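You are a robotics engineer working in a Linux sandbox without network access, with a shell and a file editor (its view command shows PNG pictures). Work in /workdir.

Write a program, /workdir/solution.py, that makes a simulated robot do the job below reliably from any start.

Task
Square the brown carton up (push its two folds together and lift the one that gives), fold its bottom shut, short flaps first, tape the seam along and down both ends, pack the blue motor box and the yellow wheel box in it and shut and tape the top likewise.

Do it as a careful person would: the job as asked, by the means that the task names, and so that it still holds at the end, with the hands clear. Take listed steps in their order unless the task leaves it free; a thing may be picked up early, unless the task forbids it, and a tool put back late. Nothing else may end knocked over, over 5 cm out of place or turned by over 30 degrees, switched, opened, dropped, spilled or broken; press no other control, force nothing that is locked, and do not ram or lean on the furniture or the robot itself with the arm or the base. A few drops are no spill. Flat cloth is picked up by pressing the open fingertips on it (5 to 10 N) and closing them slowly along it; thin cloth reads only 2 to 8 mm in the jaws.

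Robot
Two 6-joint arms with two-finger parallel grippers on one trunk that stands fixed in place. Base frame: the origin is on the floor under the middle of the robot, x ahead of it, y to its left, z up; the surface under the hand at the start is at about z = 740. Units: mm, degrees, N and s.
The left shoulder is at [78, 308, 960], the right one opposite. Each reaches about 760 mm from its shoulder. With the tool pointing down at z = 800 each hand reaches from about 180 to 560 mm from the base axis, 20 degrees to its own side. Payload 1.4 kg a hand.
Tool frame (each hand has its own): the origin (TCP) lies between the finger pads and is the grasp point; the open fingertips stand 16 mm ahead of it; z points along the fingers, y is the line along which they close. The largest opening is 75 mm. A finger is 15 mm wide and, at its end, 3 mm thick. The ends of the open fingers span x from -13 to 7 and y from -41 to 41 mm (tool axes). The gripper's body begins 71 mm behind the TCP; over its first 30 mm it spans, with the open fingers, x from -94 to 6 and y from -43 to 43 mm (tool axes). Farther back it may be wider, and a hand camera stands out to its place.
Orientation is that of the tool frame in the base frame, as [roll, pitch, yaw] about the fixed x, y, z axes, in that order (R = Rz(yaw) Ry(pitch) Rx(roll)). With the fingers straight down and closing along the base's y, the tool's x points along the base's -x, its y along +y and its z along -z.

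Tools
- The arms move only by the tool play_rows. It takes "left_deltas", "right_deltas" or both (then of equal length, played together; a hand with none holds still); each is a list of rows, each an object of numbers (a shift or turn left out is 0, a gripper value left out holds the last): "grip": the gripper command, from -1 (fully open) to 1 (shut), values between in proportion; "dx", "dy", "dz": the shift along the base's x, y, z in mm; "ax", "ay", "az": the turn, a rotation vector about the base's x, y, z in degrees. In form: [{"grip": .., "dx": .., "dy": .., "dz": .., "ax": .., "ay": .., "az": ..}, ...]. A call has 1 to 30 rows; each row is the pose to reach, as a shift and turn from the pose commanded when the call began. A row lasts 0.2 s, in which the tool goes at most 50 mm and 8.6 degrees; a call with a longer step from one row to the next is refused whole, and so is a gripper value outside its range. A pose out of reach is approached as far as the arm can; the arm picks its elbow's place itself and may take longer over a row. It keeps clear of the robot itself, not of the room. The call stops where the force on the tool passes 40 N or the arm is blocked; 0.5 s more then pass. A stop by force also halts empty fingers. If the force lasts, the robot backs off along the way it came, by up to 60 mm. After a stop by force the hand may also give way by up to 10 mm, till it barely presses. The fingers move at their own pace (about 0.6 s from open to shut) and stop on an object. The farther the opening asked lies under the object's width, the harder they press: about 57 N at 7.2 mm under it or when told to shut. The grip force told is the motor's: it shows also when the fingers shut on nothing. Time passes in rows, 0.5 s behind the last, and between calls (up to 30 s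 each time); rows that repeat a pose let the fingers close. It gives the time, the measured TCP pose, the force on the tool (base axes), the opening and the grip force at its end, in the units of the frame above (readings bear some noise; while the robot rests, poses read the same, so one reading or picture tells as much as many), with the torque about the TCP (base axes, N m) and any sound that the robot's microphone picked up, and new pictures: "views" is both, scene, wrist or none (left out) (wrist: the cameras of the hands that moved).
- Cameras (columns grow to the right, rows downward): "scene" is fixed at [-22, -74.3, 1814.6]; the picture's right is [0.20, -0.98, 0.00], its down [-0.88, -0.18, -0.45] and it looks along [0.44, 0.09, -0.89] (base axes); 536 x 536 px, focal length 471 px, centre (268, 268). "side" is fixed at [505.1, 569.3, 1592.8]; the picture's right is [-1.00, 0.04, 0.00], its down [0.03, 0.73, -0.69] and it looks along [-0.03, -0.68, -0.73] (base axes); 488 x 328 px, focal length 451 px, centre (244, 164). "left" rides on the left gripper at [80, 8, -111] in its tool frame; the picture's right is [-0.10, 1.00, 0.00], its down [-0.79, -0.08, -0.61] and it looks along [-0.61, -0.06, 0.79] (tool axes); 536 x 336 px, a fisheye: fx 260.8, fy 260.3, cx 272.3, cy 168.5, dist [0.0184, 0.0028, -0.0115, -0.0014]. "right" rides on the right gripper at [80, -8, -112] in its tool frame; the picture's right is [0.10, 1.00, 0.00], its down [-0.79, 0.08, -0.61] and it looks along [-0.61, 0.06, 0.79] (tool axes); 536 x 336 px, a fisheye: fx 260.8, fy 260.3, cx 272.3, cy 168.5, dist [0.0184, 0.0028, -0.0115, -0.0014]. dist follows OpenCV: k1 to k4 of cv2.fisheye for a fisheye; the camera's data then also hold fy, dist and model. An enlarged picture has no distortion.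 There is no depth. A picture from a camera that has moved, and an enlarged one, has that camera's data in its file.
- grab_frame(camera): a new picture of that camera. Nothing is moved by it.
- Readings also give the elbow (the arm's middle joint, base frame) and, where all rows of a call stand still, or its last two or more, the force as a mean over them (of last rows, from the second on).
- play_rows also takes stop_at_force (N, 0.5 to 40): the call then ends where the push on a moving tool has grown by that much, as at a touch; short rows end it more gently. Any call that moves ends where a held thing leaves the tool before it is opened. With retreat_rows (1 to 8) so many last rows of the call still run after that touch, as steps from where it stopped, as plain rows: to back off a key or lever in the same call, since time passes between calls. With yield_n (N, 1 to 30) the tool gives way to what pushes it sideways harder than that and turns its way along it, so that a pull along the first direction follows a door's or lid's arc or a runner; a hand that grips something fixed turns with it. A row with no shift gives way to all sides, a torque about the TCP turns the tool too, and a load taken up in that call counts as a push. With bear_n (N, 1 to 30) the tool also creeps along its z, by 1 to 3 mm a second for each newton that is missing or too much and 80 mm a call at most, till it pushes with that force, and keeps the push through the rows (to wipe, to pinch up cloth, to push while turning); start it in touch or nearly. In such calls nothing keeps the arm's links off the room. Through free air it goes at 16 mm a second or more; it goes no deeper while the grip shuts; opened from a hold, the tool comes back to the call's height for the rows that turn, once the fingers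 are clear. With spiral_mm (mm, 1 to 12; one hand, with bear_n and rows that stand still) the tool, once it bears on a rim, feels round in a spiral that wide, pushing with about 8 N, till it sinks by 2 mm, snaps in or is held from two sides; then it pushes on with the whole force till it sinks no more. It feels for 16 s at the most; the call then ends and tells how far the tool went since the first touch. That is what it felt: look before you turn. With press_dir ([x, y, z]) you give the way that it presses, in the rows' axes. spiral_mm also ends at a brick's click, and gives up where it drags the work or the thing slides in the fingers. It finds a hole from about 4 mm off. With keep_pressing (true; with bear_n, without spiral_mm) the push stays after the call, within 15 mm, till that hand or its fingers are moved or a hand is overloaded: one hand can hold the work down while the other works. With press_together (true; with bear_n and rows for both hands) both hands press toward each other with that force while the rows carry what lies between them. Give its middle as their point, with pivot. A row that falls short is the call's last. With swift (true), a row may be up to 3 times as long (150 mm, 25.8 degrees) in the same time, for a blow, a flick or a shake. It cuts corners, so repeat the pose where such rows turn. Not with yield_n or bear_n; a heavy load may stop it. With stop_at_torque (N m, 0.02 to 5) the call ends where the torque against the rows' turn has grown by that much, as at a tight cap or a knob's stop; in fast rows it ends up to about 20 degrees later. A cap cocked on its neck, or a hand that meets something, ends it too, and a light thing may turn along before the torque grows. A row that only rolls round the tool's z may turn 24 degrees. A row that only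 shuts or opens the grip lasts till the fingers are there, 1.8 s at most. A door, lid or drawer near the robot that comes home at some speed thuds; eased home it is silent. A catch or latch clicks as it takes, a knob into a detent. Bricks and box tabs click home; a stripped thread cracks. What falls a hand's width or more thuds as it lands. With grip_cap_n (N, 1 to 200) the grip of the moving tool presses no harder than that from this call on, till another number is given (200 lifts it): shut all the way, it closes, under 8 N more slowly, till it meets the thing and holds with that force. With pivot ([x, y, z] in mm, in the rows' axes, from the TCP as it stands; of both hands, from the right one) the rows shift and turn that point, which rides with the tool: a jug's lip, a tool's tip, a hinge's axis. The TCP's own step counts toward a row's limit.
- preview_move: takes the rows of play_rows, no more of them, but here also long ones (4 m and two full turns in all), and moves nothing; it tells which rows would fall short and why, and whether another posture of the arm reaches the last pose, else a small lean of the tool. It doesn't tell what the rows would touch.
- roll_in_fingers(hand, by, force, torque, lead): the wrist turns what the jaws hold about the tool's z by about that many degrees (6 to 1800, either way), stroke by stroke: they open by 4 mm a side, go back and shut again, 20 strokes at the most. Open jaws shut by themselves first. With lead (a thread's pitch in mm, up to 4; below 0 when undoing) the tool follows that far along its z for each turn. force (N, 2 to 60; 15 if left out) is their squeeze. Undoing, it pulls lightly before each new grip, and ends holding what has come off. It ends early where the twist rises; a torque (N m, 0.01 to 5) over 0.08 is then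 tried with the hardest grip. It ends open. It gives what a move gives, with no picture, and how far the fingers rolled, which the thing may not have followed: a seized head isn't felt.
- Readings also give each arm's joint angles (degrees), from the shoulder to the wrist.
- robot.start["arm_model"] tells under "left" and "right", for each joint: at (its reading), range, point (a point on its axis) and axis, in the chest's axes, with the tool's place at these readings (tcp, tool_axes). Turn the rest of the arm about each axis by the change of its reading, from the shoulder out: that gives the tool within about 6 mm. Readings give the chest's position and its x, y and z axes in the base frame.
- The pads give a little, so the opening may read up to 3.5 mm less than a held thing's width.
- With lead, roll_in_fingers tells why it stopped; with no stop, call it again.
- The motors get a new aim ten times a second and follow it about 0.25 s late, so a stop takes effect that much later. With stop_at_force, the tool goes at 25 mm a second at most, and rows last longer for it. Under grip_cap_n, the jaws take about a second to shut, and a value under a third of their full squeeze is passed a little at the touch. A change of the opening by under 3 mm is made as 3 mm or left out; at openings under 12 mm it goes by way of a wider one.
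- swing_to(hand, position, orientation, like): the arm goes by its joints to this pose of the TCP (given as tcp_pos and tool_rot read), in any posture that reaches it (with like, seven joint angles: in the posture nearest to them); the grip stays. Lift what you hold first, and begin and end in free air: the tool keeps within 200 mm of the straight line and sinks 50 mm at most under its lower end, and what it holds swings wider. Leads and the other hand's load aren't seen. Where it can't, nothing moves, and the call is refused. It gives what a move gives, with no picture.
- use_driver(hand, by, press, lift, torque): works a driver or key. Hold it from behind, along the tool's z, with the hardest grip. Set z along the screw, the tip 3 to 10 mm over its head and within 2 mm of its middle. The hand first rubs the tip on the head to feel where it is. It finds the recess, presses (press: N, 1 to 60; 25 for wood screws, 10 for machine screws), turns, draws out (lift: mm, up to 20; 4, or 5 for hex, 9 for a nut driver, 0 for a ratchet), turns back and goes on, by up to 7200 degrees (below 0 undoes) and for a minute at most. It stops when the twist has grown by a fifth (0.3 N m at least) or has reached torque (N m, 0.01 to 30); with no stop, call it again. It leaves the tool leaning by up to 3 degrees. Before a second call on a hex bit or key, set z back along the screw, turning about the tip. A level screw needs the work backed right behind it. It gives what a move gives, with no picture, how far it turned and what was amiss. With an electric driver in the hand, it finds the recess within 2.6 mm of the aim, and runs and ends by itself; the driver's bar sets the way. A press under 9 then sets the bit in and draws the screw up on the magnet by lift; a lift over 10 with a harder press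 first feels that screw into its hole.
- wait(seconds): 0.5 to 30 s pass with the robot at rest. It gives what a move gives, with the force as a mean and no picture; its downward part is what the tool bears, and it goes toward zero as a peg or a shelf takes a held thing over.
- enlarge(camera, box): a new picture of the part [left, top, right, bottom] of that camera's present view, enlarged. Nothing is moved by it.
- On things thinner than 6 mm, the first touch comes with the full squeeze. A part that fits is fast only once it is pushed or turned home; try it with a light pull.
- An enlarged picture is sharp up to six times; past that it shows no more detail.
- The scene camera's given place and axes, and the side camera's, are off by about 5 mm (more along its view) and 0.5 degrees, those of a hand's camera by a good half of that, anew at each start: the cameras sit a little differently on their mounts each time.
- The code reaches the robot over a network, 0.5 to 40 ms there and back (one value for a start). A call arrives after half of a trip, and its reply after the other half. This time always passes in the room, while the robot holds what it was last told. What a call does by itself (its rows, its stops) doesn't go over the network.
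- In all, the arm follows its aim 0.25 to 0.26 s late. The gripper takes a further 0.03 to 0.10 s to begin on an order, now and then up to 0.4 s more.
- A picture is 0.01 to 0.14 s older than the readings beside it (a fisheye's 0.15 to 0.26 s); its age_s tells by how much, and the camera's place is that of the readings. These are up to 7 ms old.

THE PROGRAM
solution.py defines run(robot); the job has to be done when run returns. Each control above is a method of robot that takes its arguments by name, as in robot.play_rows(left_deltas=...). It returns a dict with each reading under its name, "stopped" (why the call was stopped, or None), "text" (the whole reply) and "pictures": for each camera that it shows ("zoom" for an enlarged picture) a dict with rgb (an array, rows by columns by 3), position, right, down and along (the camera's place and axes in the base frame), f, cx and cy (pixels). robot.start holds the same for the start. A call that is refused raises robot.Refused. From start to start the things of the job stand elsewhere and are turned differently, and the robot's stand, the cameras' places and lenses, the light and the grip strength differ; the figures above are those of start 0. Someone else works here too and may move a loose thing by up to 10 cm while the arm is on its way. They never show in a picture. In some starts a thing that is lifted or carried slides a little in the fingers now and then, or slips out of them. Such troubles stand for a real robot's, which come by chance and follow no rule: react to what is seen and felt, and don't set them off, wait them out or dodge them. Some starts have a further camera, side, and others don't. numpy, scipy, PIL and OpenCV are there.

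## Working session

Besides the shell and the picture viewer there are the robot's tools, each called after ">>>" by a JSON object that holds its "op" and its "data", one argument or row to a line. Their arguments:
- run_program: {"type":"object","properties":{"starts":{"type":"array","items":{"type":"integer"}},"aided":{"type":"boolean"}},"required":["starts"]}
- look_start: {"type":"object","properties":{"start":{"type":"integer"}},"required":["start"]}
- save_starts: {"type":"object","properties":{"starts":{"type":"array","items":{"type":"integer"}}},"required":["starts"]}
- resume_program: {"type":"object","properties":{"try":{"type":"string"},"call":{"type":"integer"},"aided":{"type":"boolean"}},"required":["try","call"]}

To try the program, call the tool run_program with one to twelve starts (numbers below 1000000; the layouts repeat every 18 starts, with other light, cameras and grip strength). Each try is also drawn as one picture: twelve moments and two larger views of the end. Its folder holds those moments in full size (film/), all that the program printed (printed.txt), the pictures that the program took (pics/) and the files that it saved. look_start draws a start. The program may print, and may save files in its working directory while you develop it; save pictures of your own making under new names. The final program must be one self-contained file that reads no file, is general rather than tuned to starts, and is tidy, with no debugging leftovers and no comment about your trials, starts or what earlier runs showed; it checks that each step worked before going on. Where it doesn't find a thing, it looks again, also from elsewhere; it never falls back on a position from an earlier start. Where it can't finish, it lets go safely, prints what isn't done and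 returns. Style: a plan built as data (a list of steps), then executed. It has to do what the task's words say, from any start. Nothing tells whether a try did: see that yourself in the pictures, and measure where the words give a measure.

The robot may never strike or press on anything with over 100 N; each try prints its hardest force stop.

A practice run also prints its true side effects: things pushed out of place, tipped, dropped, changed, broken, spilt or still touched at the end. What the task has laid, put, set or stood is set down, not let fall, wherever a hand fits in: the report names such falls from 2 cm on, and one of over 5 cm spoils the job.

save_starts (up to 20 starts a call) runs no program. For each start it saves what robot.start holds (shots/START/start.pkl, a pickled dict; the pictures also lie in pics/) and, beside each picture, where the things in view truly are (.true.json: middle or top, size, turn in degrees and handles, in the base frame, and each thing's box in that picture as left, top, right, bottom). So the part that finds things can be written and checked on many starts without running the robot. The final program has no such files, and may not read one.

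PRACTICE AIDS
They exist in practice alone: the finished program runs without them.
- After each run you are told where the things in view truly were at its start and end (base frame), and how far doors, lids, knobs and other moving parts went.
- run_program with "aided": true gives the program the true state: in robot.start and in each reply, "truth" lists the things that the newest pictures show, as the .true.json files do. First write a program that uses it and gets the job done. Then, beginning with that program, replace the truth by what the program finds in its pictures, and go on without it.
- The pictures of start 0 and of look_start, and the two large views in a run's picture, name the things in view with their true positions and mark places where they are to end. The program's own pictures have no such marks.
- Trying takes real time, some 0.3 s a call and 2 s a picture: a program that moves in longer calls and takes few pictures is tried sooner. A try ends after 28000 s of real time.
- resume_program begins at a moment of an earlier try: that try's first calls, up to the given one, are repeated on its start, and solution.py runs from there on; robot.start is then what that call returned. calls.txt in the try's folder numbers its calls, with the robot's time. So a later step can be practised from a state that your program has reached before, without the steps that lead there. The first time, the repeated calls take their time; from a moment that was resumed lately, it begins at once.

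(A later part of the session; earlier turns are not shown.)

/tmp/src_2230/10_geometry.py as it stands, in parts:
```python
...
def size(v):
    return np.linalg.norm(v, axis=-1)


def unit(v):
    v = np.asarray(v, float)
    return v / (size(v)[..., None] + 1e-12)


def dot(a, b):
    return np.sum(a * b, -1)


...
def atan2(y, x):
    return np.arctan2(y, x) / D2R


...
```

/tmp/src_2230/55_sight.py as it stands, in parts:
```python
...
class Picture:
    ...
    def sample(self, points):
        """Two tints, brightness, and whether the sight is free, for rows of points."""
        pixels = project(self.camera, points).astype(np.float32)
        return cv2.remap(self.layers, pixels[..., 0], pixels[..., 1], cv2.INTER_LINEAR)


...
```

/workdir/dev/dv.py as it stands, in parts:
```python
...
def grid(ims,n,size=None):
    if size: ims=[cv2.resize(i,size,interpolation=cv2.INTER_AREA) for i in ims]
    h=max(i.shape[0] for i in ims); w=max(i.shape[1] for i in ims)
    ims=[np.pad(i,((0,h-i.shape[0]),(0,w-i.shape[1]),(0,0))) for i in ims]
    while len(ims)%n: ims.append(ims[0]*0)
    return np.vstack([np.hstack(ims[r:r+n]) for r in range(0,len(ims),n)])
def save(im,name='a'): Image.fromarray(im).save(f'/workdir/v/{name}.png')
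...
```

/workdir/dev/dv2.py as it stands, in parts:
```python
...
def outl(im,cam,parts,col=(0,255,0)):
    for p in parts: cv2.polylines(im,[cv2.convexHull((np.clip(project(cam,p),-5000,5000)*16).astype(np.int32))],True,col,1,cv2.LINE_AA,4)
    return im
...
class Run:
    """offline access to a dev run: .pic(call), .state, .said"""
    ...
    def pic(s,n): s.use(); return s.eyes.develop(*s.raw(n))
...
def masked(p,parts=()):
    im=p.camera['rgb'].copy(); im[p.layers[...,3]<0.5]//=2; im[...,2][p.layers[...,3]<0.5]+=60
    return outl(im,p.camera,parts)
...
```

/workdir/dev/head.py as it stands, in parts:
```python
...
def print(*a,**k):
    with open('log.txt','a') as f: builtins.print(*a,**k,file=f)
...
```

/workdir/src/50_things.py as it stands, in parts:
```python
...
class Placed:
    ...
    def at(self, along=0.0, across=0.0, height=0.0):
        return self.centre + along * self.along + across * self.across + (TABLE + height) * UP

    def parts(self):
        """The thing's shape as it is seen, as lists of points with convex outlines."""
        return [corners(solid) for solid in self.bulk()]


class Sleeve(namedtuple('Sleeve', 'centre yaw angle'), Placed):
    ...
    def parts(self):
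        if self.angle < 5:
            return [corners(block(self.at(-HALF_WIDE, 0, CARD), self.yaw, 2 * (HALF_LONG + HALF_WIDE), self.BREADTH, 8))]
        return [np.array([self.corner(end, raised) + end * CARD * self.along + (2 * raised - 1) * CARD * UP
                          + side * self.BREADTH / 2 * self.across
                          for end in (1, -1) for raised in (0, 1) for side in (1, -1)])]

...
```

```bash
cd /workdir; for i in 19 23 34 35; do echo "=== $i"; sed -n '/2 find the things/,/4 bring/p' runs/067_start$i/log.txt | grep -v "^  line\|^    [a-z]\|^ *$\|margins\|^line\|gauge\|packer\|seek carton\|seek tape" | sed 's/heard.*//; s/  */ /g' | cut -c1-130 | head -26; done
```

```text
=== 19
[64] 2 find the things t=127
 [70] seek blue motor box [622. -92.] 173 seen 0.93 share 0.91 ERR [-3. 0.] 0.8
 [70] seek yellow wheel box [691. 45.] 61 seen 0.98 share 0.89 ERR [-3. 0.] 0.5
 W [ 504. -136.] 136 -38 O [ 429. -226.] 62 right [ 496. -160.]
[70] 3 clear the work place t=141
 [75] blue motor box [624. -91.] 171 seen 0.92 share 0.92 ERR [1. 0.] -0.7
 [78] lifted |r p[622. -92. 850.] e[-3. -1. -3.] F[ 0. 0. -3.] w52 
 hop blue motor box ('right', 0, -36, 0, 0, 0) [ 25. -650.] 84
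 [84] blue motor box [ -60. -708.] 134 seen 0.98 share 0.76 ERR [-84. -51.] 49.8 <<<
VISIONFAIL 84 spot blue motor box
 [89] yellow wheel box [698. 51.] 60 seen 1.00 share 0.93 ERR [6. 6.] 0.0 <<<
 [92] lifted |r p[684. 30. 846.] e[-1. -0. -4.] F[-1. 0. -2.] w53 
 hop yellow wheel box ('right', 180, -59, 24, 0, 14) [ 50. -550.] 208
 [99] yellow wheel box [ 39. -551.] 209 seen 0.98 share 0.92 ERR [-13. -2.] -0.1 <<<
[100] 4 bring the flat carton within reach t=253
=== 23
[65] 2 find the things t=136
 [71] seek blue motor box [671. 43.] 145 seen 0.95 share 0.88 ERR [-4. 1.] -0.5
 [71] seek yellow wheel box [ 688. -145.] 69 seen 1.00 share 0.85 ERR [-6. 1.] -4.2 <<<
 W [456. -52.] 131 -38 O [441. -37.] 77 right [448. -60.]
[75] 3 clear the work place t=161
 [80] yellow wheel box [ 694. -145.] 64 seen 0.80 share 0.88 ERR [5. 1.] -8.9 <<<
VISIONFAIL 80 spot yellow wheel box
 [83] lifted |r p[ 695. -124. 846.] e[-1. -0. -4.] F[-2. -0. -2.] w50 
 hop yellow wheel box ('right', 180, -59, -24, -14, 0) [ 350. -650.] -50
 [90] yellow wheel box [ 357. -657.] -61 seen 0.82 share 0.93 ERR [ 2. -9.] -0.7 <<<
 [95] yellow wheel box [ 355. -654.] -61 seen 0.95 share 0.96 ERR [ 0. -6.] -0.6
 [98] lifted |r p[ 354. -653. 843.] e[-0. 1. -2.] F[-0. 1. -2.] w48 
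 hop yellow wheel box ('right', 180, -27, 0, 0, 0) [ 300. -700.] -59
 [104] yellow wheel box [ 305. -711.] -59 seen 0.96 share 0.96 ERR [-1. -8.] -0.5
 [109] yellow wheel box [ 304. -711.] -59 seen 0.97 share 0.95 ERR [-1. -7.] -0.0
 [112] lifted |r p[ 305. -710. 843.] e[ 0. 1. -2.] F[ 1. 0. -2.] w48 
 hop yellow wheel box ('right', 180, -27, 0, 0, 0) [ 350. -650.] -50
 [118] yellow wheel box [ 352. -655.] -50 seen 0.95 share 0.96 ERR [ 0. -6.] -0.2
 [123] blue motor box [675. 44.] 149 seen 0.80 share 0.88 ERR [6. 2.] 3.8
 STOP stopped in row 6 (left hand): the held thing left the tool; the commanded pose is now the measured one ['stopped in row 6 (l
Could not clear the work place: stopped in row 6 (left hand): the held thing left the tool; the commanded pose is now the measured
TROUBLE in 3 : stopped in row 6 (left hand): the held thing left the tool; the commanded pose is now the measured one
 [126] now |l p[675. 44. 825.] e[0. 0. 0.] F[-3. 1. -0.] w27 |r p[ 261. -368. 1019.] e[0. 0. 0.] F[-0. -0. -0.] w75 
 x1 [ 435. -173.] 45 w 2/- B 0/-/0/0 T 0/0/0/0 t0
 [134] tape gun [ 143. -498.] 327 seen 0.36 share 0.94 ERR [ 0. -2.] 2.4
 [144] blue motor box [669. 47.] 150 seen 0.87 share 0.88 ERR [ 2. -0.] 0.2
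=== 34
[64] 2 find the things t=125
 [70] seek blue motor box [711. -81.] 210 seen 0.90 share 0.89 ERR [2. 7.] -0.2
 [70] seek yellow wheel box [692. 88.] 90 seen 0.98 share 0.84 ERR [-5. 5.] -1.2
 W [492. -88.] 138 -38 O [492. -58.] 75 right [ 476. -112.]
[70] 3 clear the work place t=139
 [75] blue motor box [713. -78.] 210 seen 0.78 share 0.89 ERR [4. 3.] -1.4
 [78] lifted |r p[709. -79. 850.] e[-4. -1. -8.] F[-5. -1. -3.] w52 
 hop blue motor box ('right', 0, -59, 0, 0, 0) [ 225. -700.] 112
 [85] blue motor box [ 227. -704.] 113 seen 0.76 share 0.95 ERR [ 4. -5.] 0.8
 [90] yellow wheel box [692. 97.] 77 seen 0.90 share 0.86 ERR [-2. 7.] -15.1 <<<
VISIONFAIL 90 spot yellow wheel box
 nudge yellow wheel box left [708. 94.] -53
 [94] yellow wheel box [707. 100.] -61 seen 0.61 share 0.89 ERR [-7. 8.] 4.8 <<<
 [98] seek yellow wheel box [715. 94.] 114 seen 0.97 share 0.84 ERR [1. 3.] -0.2
 [102] yellow wheel box [712. 102.] 117 seen 0.97 share 0.86 ERR [-2. 10.] 3.1 <<<
 [105] lifted |l p[700. 123. 846.] e[-1. 0. -3.] F[ 3. 1. -3.] w49 
 hop yellow wheel box ('left', 0, -59, 24, 14, 0) [420. -11.] 59
 [111] yellow wheel box [422. -22.] 71 seen 0.99 share 0.89 ERR [ 2. 11.] -1.5 <<<
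VISIONFAIL 111 spot yellow wheel box
 [116] yellow wheel box [419. -28.] 73 seen 0.93 share 0.87 ERR [-1. 5.] 0.3
 [119] lifted |r p[419. -29. 843.] e[-0. -1. -2.] F[ 0. 0. -3.] w49 
 hop yellow wheel box ('right', 180, 0, 0, 0, 0) [ 75. -575.] -87
 [125] yellow wheel box [ 73. -572.] -87 seen 0.93 share 0.94 ERR [-2. -2.] -0.9
[126] 4 bring the flat carton within reach t=299
=== 35
[64] 2 find the things t=134
 [70] seek blue motor box [532. 262.] 85 seen 0.95 share 0.87 ERR [ 0. -2.] -2.0
 [70] seek yellow wheel box [554. 443.] 104 seen 0.98 share 0.89 ERR [ -2. -10.] -9.8 <<<
 W [456. -52.] 131 -38 O [366. 68.] 99 left [400. -4.]
[70] 3 clear the work place t=148
 [75] blue motor box [536. 271.] 88 seen 0.85 share 0.86 ERR [ 3. 10.] 0.1 <<<
Could not clear the work place: the blue motor box is not between the fingers.
 _, grip, goal = self.take_box(name, plan)
TROUBLE in 3 : the blue motor box is not between the fingers
 [77] now |l p[540. 275. 783.] e[4. 4. 5.] F[0. 1. 6.] w0 |r p[ 293. -402. 1075.] e[-2. 1. -0.] F[-0. 1. -0.] w75 
 x1 [355. 100.] 88 w 2/2 B 0/-/0/0 T 0/0/0/0 t0
 [85] tape gun [ 554. -334.] 357 seen 0.95 share 0.85 ERR [3. 5.] -0.1
 [87] blue motor box [556. 209.] 75 seen 0.82 share 0.92 ERR [5. 1.] -0.4
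 [89] yellow wheel box [560. 449.] 111 seen 0.99 share 0.92 ERR [ 5. -2.] -3.7
 [93] carton [355. 99.] 89 [2] seen 0.98 share 0.94 ERR [-2. 4.] 0.7 w 2/2 B 0/0/0/- T 0/-/0/- t0
 [97] blue motor box [555. 216.] 74 seen 0.81 share 0.74 ERR [4. 8.] -1.7 <<<
 [100] lifted |l p[554. 216. 850.] e[-0. 0. -3.] F[ 5. -2. -1.] w52 
 hop blue motor box ('left', 0, 9, 0, 0, 0) [400. 350.] 188
 [106] blue motor box [404. 351.] 188 seen 0.89 share 0.88 ERR [-1. 5.] -2.0
 [111] yellow wheel box [557. 458.] 113 seen 0.97 share 0.85 ERR [2. 8.] -1.9 <<<
 [114] lifted |l p[557. 458. 843.] e[ 0. -0. -2.] F[ 1. 0. -2.] w50 
 hop yellow wheel box ('left', 0, -27, 0, 14, 0) [400. 475.] 207
 [120] yellow wheel box [402. 476.] 213 seen 0.96 share 0.90 ERR [2. 4.] -4.2 <<<
[121] 4 bring the flat carton within reach t=285
```

```bash
cd /workdir; sed -n '/^class View/,$p' src/55_sight.py | sed -n '1,/^def find_board/p' | head -150; cat src/58_eyes.py
```

```text
class View:
    """The part of a picture around a point, as evidence for a paint. What speaks against the paint counts
    less far from it, where something unknown may be in the way."""
    PIXELS = 220

    def __init__(self, picture, centre, span, paint):
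        eye, n = picture.camera['position'], self.PIXELS
        R = axes(centre - eye, picture.camera['right'])
        self.camera = dict(position=eye, right=R[:, 0], down=R[:, 1], along=R[:, 2], cx=n / 2, cy=n / 2,
                           f=n * max(size(centre - eye) / span, 0.4))
        steps = (np.arange(n) + 0.5 - n / 2) / self.camera['f']
        layers = picture.sample(eye + R[:, 2] + steps[None, :, None] * R[:, 0] + steps[:, None, None] * R[:, 1])
        found = evidence(layers, paint)
        away = cv2.distanceTransform((found < 0.5).astype(np.uint8), cv2.DIST_L2, 3)
        self.evidence = np.where(found < 0, found * (0.35 + 0.65 * np.exp(-away / 12)), found)
        self.known = np.abs(found)

    def cover(self, outlines):
        canvas = np.zeros((self.PIXELS, self.PIXELS), np.uint8)
        for pixels in outlines:
            draw(canvas, pixels)
        return canvas

    def under(self, parts):
        """The evidence for and against a shape, that for its paint close round it, and the share of it that is seen."""
        cover = self.cover(project(self.camera, part) for part in parts)
        inside, round_it = self.evidence[cover > 0], self.evidence[cv2.dilate(cover, np.ones((25, 25))) > cover]
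        return vec(inside[inside > 0].sum(), -inside[inside < 0].sum(), round_it[round_it > 0].sum(),
                   self.known[cover > 0].sum() / (cover.sum() + 1))

    def scores(self, parts, pivot, moves):
        """The evidence under a shape for each of some shifts and turns of it."""
        cuts = np.cumsum([len(part) for part in parts])[:-1]
        covers = (self.cover(np.split(pixels, cuts)) for pixels in project(self.camera, shifted(np.vstack(parts), pivot, moves)))
        return np.array([cv2.mean(self.evidence, cover)[0] * cv2.countNonZero(cover) for cover in covers])


def views_of(pictures, thing, margin=20, most=3):
    """The views that show the most of a thing's place, and of a margin round it."""
    middle, reach = extent(thing)
    views = [View(picture, middle, 2.1 * reach + 2 * margin, thing.paint) for picture in pictures
             if size(middle - picture.camera['position']) > reach + 20]
    return sorted(views, key=lambda view: -view.known.mean() * (0.5 - view.camera['along'][2]))[:most]


class Match(namedtuple('Match', 'thing score seen share', defaults=(0, 0, 0))):
    """How well a thing fits: the share of it that the best view shows, and how far shape and paint coincide."""

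    @property
    def likely(self):
        return self.seen > 0.25 and self.share > 0.6

    @property
    def good(self):
        return self.seen > (0.4 if self.thing.paint == 'card' else 0.7) and self.share > 0.72


def fit(views, thing, spread=(8, 8, 3), starts=((0, 0, 0),), rounds=10):
    """Shifts and turns a thing till its shape covers the most of its paint."""
    if not views:
        return Match(thing)
    parts = thing.parts()
    thing = after(thing, search(lambda moves: -sum(view.scores(parts, thing.centre, moves) for view in views),
                                starts, vec(*spread), rounds, crowd=40))
    found = np.array([view.under(thing.parts()) for view in views])
    paint, lack, spill, _ = found.sum(0)
    return Match(thing, paint - lack, found[:, 3].max(), paint / (paint + lack + spill + 1))


def locate(pictures, thing, stray=110, turns=(-24, -12, 0, 12, 24)):
    """A thing that should be near the place where it was last known."""
    match = fit(views_of(pictures, thing), thing)
    if not (match.good and match.share > 0.88 and size(match.thing.centre - thing.centre) < 12):
        middle, reach = extent(thing)
        lever, step = (thing.centre - middle) * FLAT, min(0.5 * reach, 44)
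        starts = [shift + turn(UP * yaw) @ lever - lever + yaw * UP for yaw in turns
                  for shift in lattice(0 * UP, step * round(stray / step), step)]
        thing = fit(views_of(pictures, thing, stray), thing, (step / 2, step / 2, 8), starts).thing
        match = fit(views_of(pictures, thing), thing)
    return match


def choose(pictures, things):
    """That one of some things which the pictures show near its place."""
    best = things[0]
    if len(things) > 1:
        views = views_of(pictures, best, 110)
        best = max((fit(views, thing, (20, 20, 8), lattice(0 * UP, 80, 40), rounds=8) for thing in things),
                   key=lambda match: match.score).thing
    return locate(pictures, best)


def seek(pictures, bench, thing, turns):
    """The best match for a thing anywhere on the table."""
    middle, reach = extent(thing)
    s, t = np.meshgrid(np.arange(-576, 577, 6.0), np.arange(-276, 277, 6.0))
    table = bench.at(s[..., None], t[..., None], middle[2] - TABLE)
    found = np.array([evidence(picture.sample(table), thing.paint) for picture in pictures])
    found = np.where(found < 0, 0.2 * found, found).sum(0) / (np.abs(found).sum(0) + 0.5)
    core, surround = (cv2.GaussianBlur(found, (0, 0), k * min(reach / 18, 10)) for k in (1, 3))
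    blobs = core - np.maximum(surround, 0)
    matches = []
    while len(matches) < 3 and blobs.max() > 0.05 and not any(match.good for match in matches):
        spot = table.reshape(-1, 3)[blobs.argmax()]
        blobs[size(table - spot) < reach] = -1
        matches.append(locate(pictures, after(thing, (spot - middle) * FLAT), 0.45 * reach, turns))
    return max(matches, key=lambda match: (match.good, match.likely, match.share), default=Match(thing))


def flap_angles(views, carton, kind):
    """For each of two flaps, the angles at which it fits the carton's outline about as well as at the best one."""
    angles, ranges = np.arange(0, 96, 5), []
    for side in (1, -1):
        others = [corners(solid) for key, solid in carton.flaps().items() if key != (kind, side)] + [corners(carton.body())]
        scores = np.array([sum(view.under(others + [corners(carton.flap(kind, side, angle))]) @ (1, -1, 0, 0) for view in views)
                           for angle in angles])
        ranges.append(angles[scores > scores.max() - 40][[0, -1]])
    return np.array(ranges)


# The leaflet's eight drawings: from the middle of its foot to the right and up, half width, half height.
DRAWINGS = vec((-148, 200, 41, 36), (-50, 210, 44, 48), (49, 217, 40, 42), (150, 215, 46, 38),
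               (-150, 73, 44, 38), (-51, 74, 45, 28), (50, 74, 45, 28), (150, 66, 45, 33))


def find_board(picture):
class Eyes:
    """Takes pictures, and puts their cameras where they truly are."""

    def __init__(self, hands):
        self.hands = hands
        self.askew = np.zeros(6)
        self.seats = {hand: np.zeros(6) for hand in SIDE}

    def shoot(self, name):
        """A picture as it comes, with the readings that go with it."""
        hands = self.hands
        return (name, hands.robot.grab_frame(camera=name)['pictures'][name],
                {hand: (hands.angles(hand) - OFFSETS[hand], hands.width(hand)) for hand in SIDE})

    def develop(self, name, camera, arms):
        if name in SIDE:
            q = arms[name][0]
            camera = true_view(camera, chain(name, q), chain(name, q + OFFSETS[name]), self.seats[name])
        else:
            camera = carried(camera, self.askew[:3], turn(self.askew[3:]), camera['position'])
        screens = [corners(solid._replace(half=solid.half + 10)) for solid in TRUNK[:1] + TRUNK[2:]]
        return Picture(camera, screens + [part for hand, (q, width) in arms.items()
                                          for part in arm_parts(hand, q + OFFSETS[hand], width)])

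    def look(self, *names):
        return [self.develop(*self.shoot(name)) for name in names]

    def zoom(self, scene, points):
        """The part of the scene camera's picture that holds some points, enlarged."""
        pixels = np.clip(project(scene.camera, points), 0, scene.layers.shape[1::-1])
        box = [int(edge) for edge in (*pixels.min(0), *pixels.max(0))]
        camera = self.hands.robot.enlarge(camera='scene', box=box)['pictures']['zoom']
        return Picture(dict(camera, **{key: scene.camera[key] for key in POSE}), scene.screens)
```

```bash
cd /workdir; for i in 22 33; do echo "=== $i"; sed -n '/5 square the carton/,/6 stand/p' runs/067_start$i/log.txt | grep "table |\|push |\| h \|span\|STOP\|now |\|^     x" | sed 's/heard.*//; s/  */ /g; s/B 0.*t/t/' | cut -c1-170 | head -26; done; echo; for i in 18 19 21 23 24 25 27 31 34 35; do sed -n '/5 square the carton/,/6 stand/p' runs/067_start$i/log.txt | grep "table |\|push |\| h \|span" | sed 's/heard.*//; s/  */ /g; s/ |r p[^F]*F/ rF/' | tr '\n' ' '; echo; done; sed -n 1,40p src/20_arm.py
```

```text
=== 22
 [135] table |l p[327. 188. 751.] e[-2. -3. 11.] F[ 2. 7. 18.] w0 |r p[ 359. -236. 767.] e[-2. 1. 6.] F[-1. 0. 9.] w74 
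 h 10.0 after 10
 span 319.2
 [147] push |l p[338. 167. 751.] e[-1. 2. -0.] F[1. 3. 4.] w0 |r p[ 352. -140. 862.] e[-1. -0. -1.] F[ 2. -0. -1.] w75 
 x1 [324. 43.] 93 w 2/2 t0
 [183] table |l p[335. 186. 751.] e[-2. -3. 11.] F[ 1. 6. 18.] w0 |r p[ 354. -239. 767.] e[-1. 0. 4.] F[ 4. 0. 10.] w74 
 h 11.1 after 10
 STOP stopped in row 8 (left hand): the force on the tool passed its limit at 40 N (the readings are from after the stop); the commanded pose is now the measured one ['st
 [195] now |l p[333. 184. 753.] e[0. 0. 0.] F[-2. 1. 3.] w0 |r p[ 349. -166. 800.] e[0. 0. 0.] F[-1. 1. 1.] w75 
 x2 [324. 60.] 93 w 2/2 t0
 [229] table |l p[336. 201. 750.] e[ 1. -4. 8.] F[ 2. 6. 19.] w0 |r p[ 356. -221. 767.] e[-1. 1. 4.] F[ 2. -1. 9.] w74 
 h 9.4 after 10
 span 384.1
 [241] push |l p[336. 199. 751.] e[-7. 20. -1.] F[ 3. 23. 22.] w0 |r p[ 343. -164. 846.] e[ -7. -38. -16.] F[ 0. -15. 4.] w75 
 x3 [323. 79.] 91 w 25/25 t0
=== 33
 [165] table |l p[481. 104. 744.] e[-1. -3. 8.] F[-2. 2. 8.] w0 |r p[ 381. -311. 767.] e[1. 0. 4.] F[ 5. -1. 6.] w75 
 h 9.8 after 10
 span 313.1
 [177] push |l p[465. 78. 745.] e[ 2. 2. -0.] F[1. 1. 1.] w0 |r p[ 408. -219. 863.] e[ 0. 0. -1.] F[-0. 0. -2.] w75 
 x1 [445. -59.] 75 w 2/2 t0
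 [213] table |l p[477. 96. 744.] e[-1. -2. 8.] F[-4. 3. 9.] w0 |r p[ 393. -322. 767.] e[-0. 1. 4.] F[-2. 0. 6.] w75 
 h 10.8 after 10
 span 296.3
 [225] push |l p[462. 63. 749.] e[ 1. 2. -0.] F[ 2. 1. -0.] w0 |r p[ 412. -220. 870.] e[-1. -0. -1.] F[-0. 1. -2.] w75 
 x2 [440. -73.] 76 w 2/2 t1
 [286] table |l p[470. 107. 744.] e[-0. -2. 7.] F[-3. 2. 8.] w0 |r p[ 382. -311. 767.] e[0. 1. 4.] F[-3. 0. 8.] w75 
 h 8.2 after 10
 span 381.8
 [298] push |l p[468. 101. 744.] e[14. 28. -6.] F[ 8. 19. 13.] w0 |r p[ 386. -252. 845.] e[-21. -40. -23.] F[ -5. -17. 5.] w75 
 x3 [444. -27.] 73 w 26/26 t0

 [164] table |l p[494. 24. 748.] e[ 2. -5. 15.] F[ 2. 4. 15.] w0 rF[ 0. -3. 14.] w75   h 9.2 after 10  span 379.2  [176] push |l p[490. 18. 748.] e[26. 18. 7.] F[ 7. 19. 20.] w0 rF[ -6. -15. 3.] w75  
 [145] table |l p[504. -91. 746.] e[ 7. -10. 23.] F[ 4. 6. 16.] w0 rF[ 2. -2. 15.] w74   h 10.3 after 9  span 381.2  [156] push |l p[497. -97. 746.] e[40. 10. 19.] F[ 8. 20. 23.] w0 rF[ -6. -15. 4.] w75  
 [144] table |l p[347. 253. 752.] e[-3. -5. 13.] F[ 2. 8. 19.] w0 rF[ 0. -2. 13.] w75   h 9.6 after 9  span 386.3  [155] push |l p[346. 249. 753.] e[-9. 19. 2.] F[ 1. 22. 21.] w0 rF[ 2. -15. 4.] w75  
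 [251] table |l p[476. 104. 748.] e[ 0. -4. 11.] F[-5. 4. 12.] w0 rF[ 5. -3. 15.] w74   h 9.5 after 11  span 380.9  [264] push |l p[473. 99. 748.] e[14. 21. 2.] F[ 2. 19. 16.] w0 rF[ -2. -15. 4.] w75  
 [148] table |l p[529. -33. 746.] e[ 6. -8. 20.] F[-3. 8. 16.] w0 rF[ 3. -1. 12.] w75   h 9.8 after 10  span 376.0  [160] push |l p[524. -40. 746.] e[36. 15. 15.] F[ 6. 21. 21.] w0 rF[ -4. -15. 4.] w75  
 [132] table |l p[440. 228. 748.] e[-0. -3. 10.] F[ 1. 4. 11.] w0 rF[3. 0. 4.] w75   h 9.2 after 9  span 387.4  [143] push |l p[440. 224. 748.] e[-3. 23. -1.] F[ 0. 18. 16.] w0 rF[ 1. -16. 4.] w75  
 [131] table |l p[412. 254. 750.] e[-1. -2. 10.] F[-1. 5. 15.] w0 rF[2. 0. 4.] w75   h 9.5 after 10  span 384.4  [143] push |l p[412. 250. 750.] e[-5. 24. 0.] F[ 1. 22. 18.] w0 rF[ 1. -15. 3.] w75  
 [132] table |l p[361. 228. 751.] e[-1. -4. 10.] F[ 2. 8. 14.] w0 rF[-3. -0. 6.] w75   h 10.2 after 10  span 387.5  [144] push |l p[362. 225. 751.] e[-10. 20. 0.] F[-3. 20. 17.] w0 rF[ 5. -15. 4.] w75  
 [172] table |l p[526. 89. 747.] e[ 2. -4. 14.] F[-2. 5. 14.] w0 rF[ 3. -2. 8.] w75   h 9.6 after 9  span 387.8  [183] push |l p[522. 83. 747.] e[23. 21. 6.] F[ 4. 19. 20.] w0 rF[ -2. -14. 4.] w75  
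 [167] table |l p[338. 219. 750.] e[-1. -2. 5.] F[ 1. 5. 14.] w0 rF[6. 0. 8.] w74   h 9.7 after 10  span 387.0  [179] push |l p[337. 214. 750.] e[-9. 21. -6.] F[-0. 17. 12.] w0 rF[ 6. -17. 5.] w75  
# ---------------------------------------------------------------------------------------- arm model

SIDE = {'left': 1.0, 'right': -1.0}
OTHER = {'left': 'right', 'right': 'left'}
MOUNT = {hand: vec(60, 300 * side, 960) for hand, side in SIDE.items()}
LOWEST, HIGHEST = vec(-148, -88, 22, -88, 2, -118), vec(173, 118, 175, 88, 178, 118)
OFFSETS = {}                                               # true joint angles less the read ones
SHOULDER, UPPER_ARM, FOREARM, CRANK, WRIST = 20.0, 264.0, 252.2, 13.76, 74.0
TOOL = vec(44.5, 0, 166.1)
STIFFNESS = vec(245, 240, 135, 17, 15, 10) * 1000 * D2R    # N mm for each degree
WIDEST = 75.0
TIP = vec(2, 0, 12)                                        # middle of the shut fingers' end
EYE = vec(80, 0, -111)                                     # the hand's camera
TRUNK = [block(vec(25, 0, 865), 0, 270, 840, 64), block(vec(-60, 0, 1350), 0, 90, 90, 1000)] \
    + [block(mount - UP * 20, 0, 110, 110, 130) for mount in MOUNT.values()]

# The hand as balls (x, y, z, radius) in the tool frame; a finger's y counts from its pad.
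FINGER = np.array([(x, y, z, r) for xs, y, z, r in (
    ((2, -8), 3, -6, 5), ((2, -12, -26), 4, -22, 6), ((0, -21, -42), 9, -41, 10),
    ((-5, -30, -55, -78), 15, -61, 15)) for x in xs], float)
PALM = np.array([(x, y, -83, 14) for x in (-7, -32, -57, -81) for y in (-31, 0, 31)] + [
    (-44.5, 0, -112, 31), (-44.5, 0, -140, 32),
    (10, 0, -115, 13), (35, 0, -117, 13), (60, 0, -120, 13), (87, 0, -123, 19)], float)
# The arm as balls: after which joint, how far towards the next one, radius.
LIMBS = ((1, 0.6, 45), (1, 1.0, 52), (2, 0.25, 42), (2, 0.5, 42), (2, 0.75, 42), (2, 1.0, 45),
         (3, 0.5, 42), (4, 0.0, 35), (4, 0.5, 34), (4, 1.0, 36))

Chain = namedtuple('Chain', 'tcp R origins axes')


def chain(hand, q):
    """Tool pose, joint origins and joint axes for joint angles."""
    side = SIDE[hand]
    q = np.moveaxis(np.asarray(q, float), -1, 0)
    out = heading(-side * q[0])
    across = np.cross(UP, out)
    pitch = q[1] + q[2] + q[3]
    shoulder = MOUNT[hand] + SHOULDER * out
    elbow = shoulder + UPPER_ARM * mix(UP, out, q[1])
    wrist = elbow + FOREARM * mix(UP, out, q[1] + q[2] - CRANK)
```

```bash
cd /workdir; cp -r src /tmp/src_2340; sed -n '40,117p' src/20_arm.py; cat dev/dry2.py; cat dev/dryall.sh; cat dev/ed.py
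```

```text
    wrist = elbow + FOREARM * mix(UP, out, q[1] + q[2] - CRANK)
    hub = wrist + WRIST * mix(UP, out, pitch)
    under = mix(UP, out, pitch + 90)
    z = mix(mix(UP, out, pitch), across, side * (q[4] - 90))
    x = mix(under, np.cross(z, under), -side * q[5])
    R = np.stack([x, np.cross(z, x), z], -1)
    motor = hub - 72 * under
    return Chain(hub + R @ TOOL, R, np.stack([MOUNT[hand] + 0 * out, shoulder, elbow, wrist, motor, hub], -2),
                 np.stack([-side * UP + 0 * out, across, across, across, -side * under, -side * z], -2))


def joints(hand, tcp, R):
    """Joint angles for a tool pose, and how much farther the arm could stretch."""
    side = SIDE[hand]
    hub = tcp - R @ TOOL - MOUNT[hand]
    out = unit(hub * FLAT)
    x, z = R[..., 0], R[..., 2]
    pitch = atan2(dot(z, out), z[..., 2]) % 360
    ahead = dot(hub, out) - SHOULDER - WRIST * sin(pitch)
    above = hub[..., 2] - WRIST * cos(pitch)
    span = np.hypot(ahead, above)
    bend = np.arccos(np.clip((span ** 2 - UPPER_ARM ** 2 - FOREARM ** 2) / (2 * UPPER_ARM * FOREARM), -1, 1)) / D2R
    lift = atan2(ahead, above) - atan2(FOREARM * sin(bend), UPPER_ARM + FOREARM * cos(bend))
    swing = np.arcsin(np.clip(dot(z, np.cross(UP, out)), -1, 1)) / D2R
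    under = mix(UP, out, pitch + 90)
    roll = atan2(dot(np.cross(under, x), z), dot(under, x))
    q = np.stack([-side * bearing(hub), lift, bend + CRANK, pitch - lift - bend - CRANK,
                  90 + side * swing, -side * roll], -1)
    return q, UPPER_ARM + FOREARM - span


def give(links, at, force):
    """How far the soft joints must be told beyond their angles to push with a force at a point."""
    return dot(np.cross(links.axes, at[..., None, :] - links.origins), force[..., None, :]) / STIFFNESS


def slack(hand, q):
    return np.minimum(q - OFFSETS[hand] - LOWEST, HIGHEST - q + OFFSETS[hand]).min(-1)


def hull(links, width, load=()):
    """Centres and radii of balls that cover the hand, what it holds and the arm."""
    fingers = [(FINGER + vec(0, width / 2, 0, 0)) * vec(1, sign, 1, 1) for sign in (1, -1)]
    balls = np.vstack(fingers + [PALM, np.reshape(load, (-1, 4))])
    centres = links.tcp[..., None, :] + balls[:, :3] @ np.swapaxes(links.R, -1, -2)
    o = links.origins
    limbs = np.stack([o[..., k, :] * (1 - u) + o[..., k + 1, :] * u for k, u, _ in LIMBS], -2)
    return np.concatenate([centres, limbs], -2), np.append(balls[:, 3], [r for _, _, r in LIMBS])


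def arm_solids(hand, q, width=WIDEST):
    """An arm as an obstacle for the other one."""
    links = chain(hand, q)
    parts = [Solid(links.tcp + links.R @ vec(*centre), links.R, vec(*half)) for centre, half in (
        ((-10, 0, -8), (20, width / 2 + 10, 24)), ((-42, 0, -62), (52, max(45, width / 2 + 30), 32)),
        ((-44, 0, -135), (32, 32, 45)), ((50, 0, -120), (55, 20, 20)))]
    for k in (1, 2, 3, 4):
        a, b = links.origins[k:k + 2]
        parts.append(Solid((a + b) / 2, axes(b - a, links.axes[3]), vec(38, 38, size(b - a) / 2 + 32)))
    return parts


def arm_parts(hand, q, width):
    """An arm as it hides things in a picture."""
    links = chain(hand, q)
    finger = (FINGER[:, None, :3] + (FINGER[:, None, 3:] + 1) * np.vstack([np.eye(3), -np.eye(3)])).reshape(-1, 3)
    finger = np.vstack([finger, [(x, y, 17) for x in (-5, 8) for y in (-1, 4)]]) + vec(0, width / 2, 0)
    rail = corners(block(vec(-44, 0, -84), 0, 108, 96, 32))
    return [links.tcp + part @ links.R.T for part in (finger, finger * vec(1, -1, 1), rail)] \
        + [corners(solid._replace(half=solid.half + 8)) for solid in arm_solids(hand, q, width)[2:]]


def moved(hand, q, by):
    """Joint angles for the same tool pose, shifted."""
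    links = chain(hand, q)
    return joints(hand, links.tcp + by, links.R)[0]


import sys,pickle,os,time
exec(open('/workdir/dev/dv2.py').read())
src=open('/workdir/solution.py').read(); os.chdir('/tmp'); exec(src); import builtins; print=builtins.print
class Mock:
    def __init__(s,i):
        s.start=pickle.load(open(f'/workdir/shots/{i}/start.pkl','rb')); s.st={k:v for k,v in s.start.items() if k!='pictures'}
    def play_rows(s,**kw):
        n=0
        for h in SIDE:
            if h+'_deltas' in kw:
                r=kw[h+'_deltas'][-1]; n=len(kw[h+'_deltas'])
                s.st[h+'_tcp_pos']=np.array(s.st[h+'_tcp_pos'])+[r[k] for k in('dx','dy','dz')]
                s.st[h+'_tool_rot']=Rotation.from_matrix(turn([r[k] for k in('ax','ay','az')])@Rotation.from_euler('xyz',s.st[h+'_tool_rot'],degrees=True).as_matrix()).as_euler('xyz',degrees=True)
                if 'grip' in r: s.st[h+'_width']={25:50,200:23}.get(kw.get('grip_cap_n'),37.5*(1-r['grip']))
        s.st['t']+=0.2*n+0.5
        return {**s.st,'stopped':None,'text':''}
    def wait(s,seconds): s.st['t']+=seconds; return {**s.st,'stopped':None,'text':''}
class Dry(Dev):
    def find_table(s):
        s.L=layout(I); s.bench=s.L[0]; s.hands.follow({h:REST[h] for h in SIDE},35)
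    def calibrate(s): s.pictures=[None]
    def look(s,*n): return [None]*len(n)
    def find(s,name,th,p): return {'carton':s.L[1],'tape gun':s.L[2],**s.L[3]}[name]
    def spot(s,name,th,h): return th
    def inspect(s,*o): s.withdraw(); return s.carton
    def peek(s,*a,**k): pass
    def st(s,*a,**k): pass
    def said(s,*a,**k): pass
    def log(s,*a):
        if VERB or a[0] in('route','W','hop','pack','nudge','shove_strokes','carry_strokes','packer') or a[0]=='margins' and min(m for m,c in a[1].values())<1: print('   ',*a)
Eyes.look=lambda s,*n:[None]*len(n)
find_board=lambda p:(layout(I)[0].board,1); find_bench=lambda p,b:layout(I)[0]
locate=lambda p,th,**k:Match(th,1,1,1); views_of=lambda *a,**k:[]; flap_angles=lambda *a:np.zeros((2,2))
print0=print
_lag=Hands.lag; Hands.lag=lambda s,h:vec(-11*cos(DRY.carton.yaw),-11*sin(DRY.carton.yaw),4.5) if sys._getframe(1).f_code.co_name=='break_open' else vec(0,0,4.5)
VERB=len(sys.argv)>2
for I in eval(sys.argv[1] if len(sys.argv)>1 else '[9]'):
    print('=== start',I); t=time.time(); DRY=Dry(Mock(I))
    for k,(title,f,*a) in enumerate(PLAN):
        if VERB: print(k,title,round(DRY.hands.read['t']))
        try: getattr(DRY,f.__name__)(*a)
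        except Trouble as e: print('  TROUBLE',k,title,e,traceback.format_exc().split('\n')[-8:-2:2] if VERB else ''); break
    print('dry %.0f s, robot %.0f s'%(time.time()-t,DRY.hands.read['t']))
#!/bin/bash
cd /workdir; bash dev/mk2.sh 17
python3 dev/dry2.py "${1:-[0,1,2,3,4,5,6,7,8]}" > /tmp/d1.txt 2>&1 &
python3 dev/dry2.py "${2:-[9,10,11,12,13,14,15,16,17]}" > /tmp/d2.txt 2>&1; wait
cat /tmp/d1.txt /tmp/d2.txt | sed 's/ motor box//; s/ wheel box//; s/  */ /g' | tr '\n' ';' | sed 's/=== /\n/g' | cut -c1-900
def sub(p,*pairs):
    p='/workdir/'+p; s=open(p).read()
    for a,b in zip(pairs[::2],pairs[1::2]):
        assert s.count(a)==1,(p,a,s.count(a)); s=s.replace(a,b)
    open(p,'w').write(s)
def cut(p,a,b,new):
    p='/workdir/'+p; s=open(p).read(); assert s.count(a)==1,(a,s.count(a)); i=s.index(a); j=s.index(b,i+1) if b else len(s); open(p,'w').write(s[:i]+new+s[j:])
```

```bash
cd /workdir; cat > /tmp/a.py <<'E'
exec(open('/workdir/dev/dv2.py').read())
ims=[]
for run,n in (('067_start19',84),('067_start23',80),('067_start34',90),('067_start18',219),('067_start18',223)):
    R=Run(run); k=[m for m in R.shots if m<=n][-1]; p=R.pic(k)
    s=[s for s in R.said if s[0]>=n][0]; print(run,k,R.shots[k][0],s[0],s[2].thing[:2],s[3][:2])
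    im=masked(p,s[2].thing.parts()); outl(im,p.camera,s[3].parts(),(255,0,255)); ims.append(im)
save(grid(ims,3))
E
python3 /tmp/a.py; sed -n '1,/^class View/p' src/55_sight.py | sed -n '/^class Picture/,$p'
```

```text
067_start19 84 right 84 (array([ -59.7, -708.3,    0. ]), 133.9574449663858) (array([  24.5, -657.3,    0. ]), 84.1329587790054)
067_start23 80 right 80 (array([ 693.7, -144.9,    0. ]), 64.15024293683285) (array([ 688.5, -146.1,    0. ]), 73.09172829688917)
067_start34 90 left 90 (array([692. ,  96.9,   0. ]), 76.87902228510761) (array([694.2,  89.5,   0. ]), 91.94675330534652)
067_start18 219 left 220 (array([ 176.1, -733. ,    0. ]), 45.28576406305915) (array([ 174.2, -727. ,    0. ]), 104.75634836954328)
067_start18 223 right 224 (array([ 157.4, -720.7,    0. ]), 191.99594146158148) (array([ 174.2, -727. ,    0. ]), 104.75634836954329)
class Picture:
    """A camera's picture as hue and strength of colour, with the convex parts that hide some of it."""

    def __init__(self, camera, screens):
        self.camera, self.screens = camera, screens
        rgb = cv2.GaussianBlur(camera['rgb'].astype(np.float32), (0, 0), 0.6)
        light = np.log(rgb + 2)
        tint = light[..., [0, 2]] - light[..., 1:2]
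        grey = (np.abs(tint).max(-1) < 0.16) & (rgb[..., 1] > 50) & (rgb.max(-1) < 250)
        if grey.any():
            tint -= np.median(tint[grey], 0)
        hidden = np.zeros(rgb.shape[:2], np.uint8)
        for part in screens:
            if size(part.mean(0) - camera['position']) < 45:
                continue
            if len(part) == 8:
                part = np.linspace(part[:, None], part[None], 9).reshape(-1, 3)
            part = part[dot(unit(part - camera['position']), camera['along']) > 0.2]
            if len(part) > 2:
                draw(hidden, project(camera, part))
        self.layers = np.dstack([tint, rgb.max(-1), (1 - hidden) * (rgb.max(-1) > 14)]).astype(np.float32)

    def sample(self, points):
        """Two tints, brightness, and whether the sight is free, for rows of points."""
        pixels = project(self.camera, points).astype(np.float32)
        return cv2.remap(self.layers, pixels[..., 0], pixels[..., 1], cv2.INTER_LINEAR)


def evidence(layers, paint):
    """1 where a paint is, -1 where it is not, and 0 where that cannot be seen."""
    low, high, least = PAINTS[paint]
    hue, bright = atan2(layers[..., 1], layers[..., 0]), layers[..., 2]
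    found = np.clip((size(layers[..., :2]) / least - 0.6) / 0.8, 0, 1) * (hue > low) * (hue < high) * (bright > 22)
    return (found - (1 - found) * layers[..., 3] * (bright > 45)).astype(np.float32)


def shifted(points, pivot, moves):
    """Points after each of some moves, which are a shift along x and y and a turn about a pivot."""
    return (points - pivot) @ turn(-moves[:, 2:] * UP) + pivot + (moves * FLAT)[:, None]


def after(thing, move):
    return thing._replace(centre=thing.centre + move * FLAT, yaw=thing.yaw + move[2])


def same_place(a, b, shift=8, angle=3):
    return size(a.centre - b.centre) < shift and abs(a.yaw - b.yaw) < angle


def extent(thing):
    """The middle of a thing's shape, and how far the shape reaches from there."""
    points = np.vstack(thing.parts())
    middle = (points.min(0) + points.max(0)) / 2
    return middle, size(points - middle).max()


class View:
```

View /workdir/v/a.png

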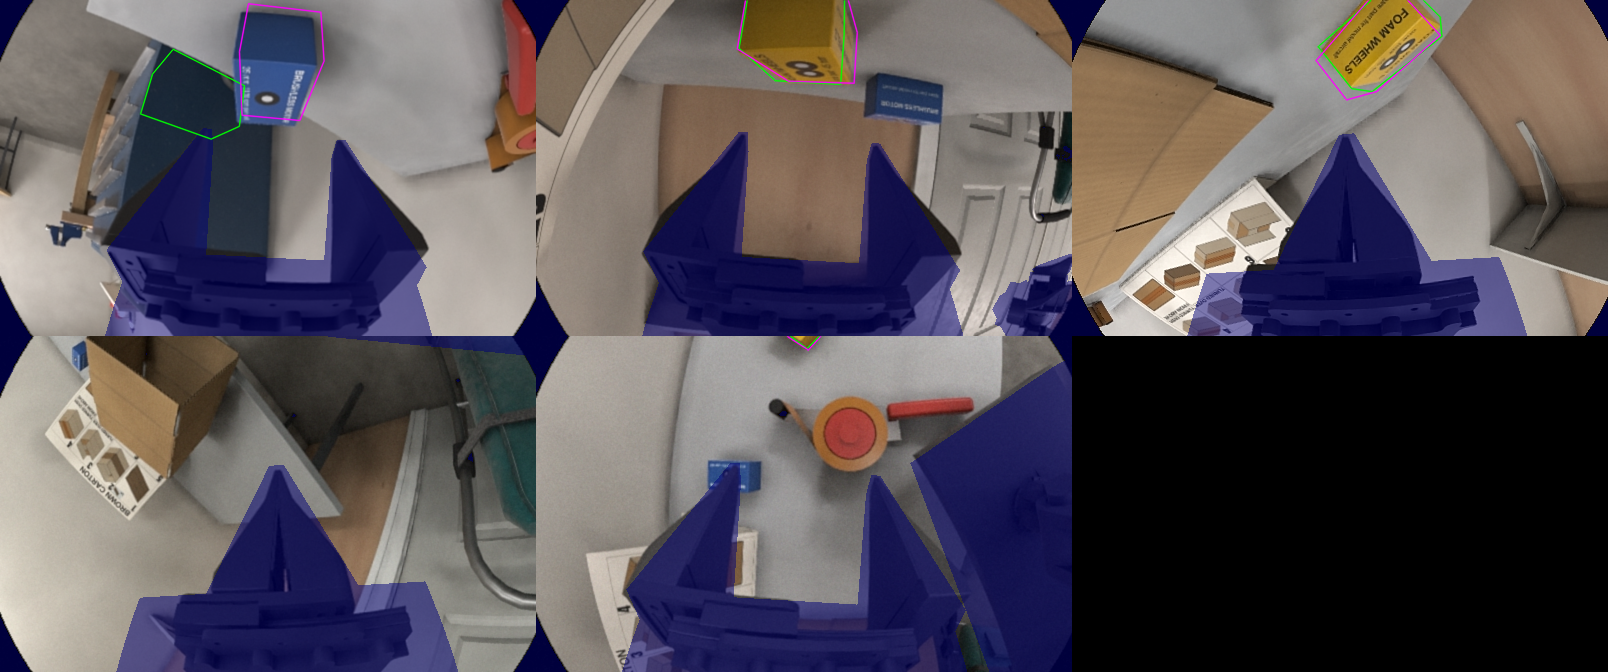

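```bash
cd /workdir; grep -n "PAINTS =" -A3 src/55_sight.py; cat > /tmp/a.py <<'E'
exec(open('/workdir/dev/dv2.py').read())
for i in (18,19,21,22,23,24,25,27,31,33,34,35):
    R=Run(f'067_start{i}'); bench=R.cal['bench']; o=f'{i}:'
    for cam in ('scene','left','right'):
        B=[];C=[]
        tr=[s[3] for s in R.said if s[1]=='seek blue motor box'][0]
        for n in [n for n in R.shots if n<=75 and R.shots[n][0]==cam]:
            p=R.pic(n)
            P=np.array([[tr.at(a,b,h) for a in np.linspace(-30,30,9) for b in np.linspace(-15,15,5) for h in (20,30)]])
            if dot(unit(P[0,0]-p.camera['position']),p.camera['along'])>0.4:
                L=p.sample(P)[0]; L=L[(L[:,3]>0.9)&(size(L[:,:2])>0.3)]; B+=list(atan2(L[:,1],L[:,0])%360)
            P=np.array([[bench.at(a,b,h) for a in np.linspace(-900,-800,5) for b in np.linspace(-400,200,15) for h in (-300,-100,0,100)]])
            P=P[:,dot(unit(P[0]-p.camera['position']),p.camera['along'])>0.4]
            if P.size:
                L=p.sample(P)[0]; h=atan2(L[:,1],L[:,0])%360; k=(L[:,3]>0.9)&(size(L[:,:2])>0.3)&(h>100)&(h<200)&(L[:,2]>22); C+=list(h[k])
        f=lambda v:str(np.percentile(v,[10,50,90]).round().astype(int)) if len(v)>10 else '-'
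        o+=f' {cam[0]} box{f(B)} cab{f(C)}'
    print(o)
E
python3 /tmp/a.py
```

```text
4:PAINTS = {'card': (-72, -38, 0.2), 'print': (-72, -38, 0.13), 'red': (-28, 20, 0.45),
5-          'yellow': (-105, -70, 0.3), 'blue': (100, 160, 0.28)}
6-
7-
18: s box[129 135 138] cab- l box[123 129 135] cab[133 136 139] r box[124 128 132] cab[136 139 142]
19: s box[124 129 132] cab- l box[119 125 134] cab[132 135 139] r box[123 128 133] cab[133 136 138]
21: s box[121 127 133] cab- l box[122 126 129] cab[134 136 139] r box[118 128 133] cab[133 139 144]
22: s box[125 127 132] cab- l box[121 128 131] cab[134 136 139] r box[124 129 132] cab[135 139 143]
23: s box[125 129 133] cab- l box[122 128 131] cab[134 137 140] r box[121 127 132] cab[134 139 144]
24: s box[123 127 130] cab- l box[121 126 130] cab[134 136 138] r box[123 129 133] cab[135 138 139]
25: s box[130 137 138] cab- l box[123 130 133] cab[135 138 141] r box[116 128 133] cab[133 139 144]
27: s box[128 132 134] cab- l box[124 128 132] cab[135 137 141] r box[121 129 132] cab[135 138 142]
31: s box[128 135 138] cab- l box[124 129 134] cab[131 136 142] r box[124 130 133] cab[134 138 143]
33: s box[123 128 130] cab- l box[119 128 133] cab[130 136 141] r box[119 126 132] cab[130 137 144]
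34: s box[124 129 131] cab- l box[122 128 133] cab[135 137 138] r box[119 129 132] cab[135 141 144]
35: s box[123 129 133] cab[133 138 141] l box[124 129 134] cab[135 138 141] r box[118 127 134] cab[133 139 144]
```

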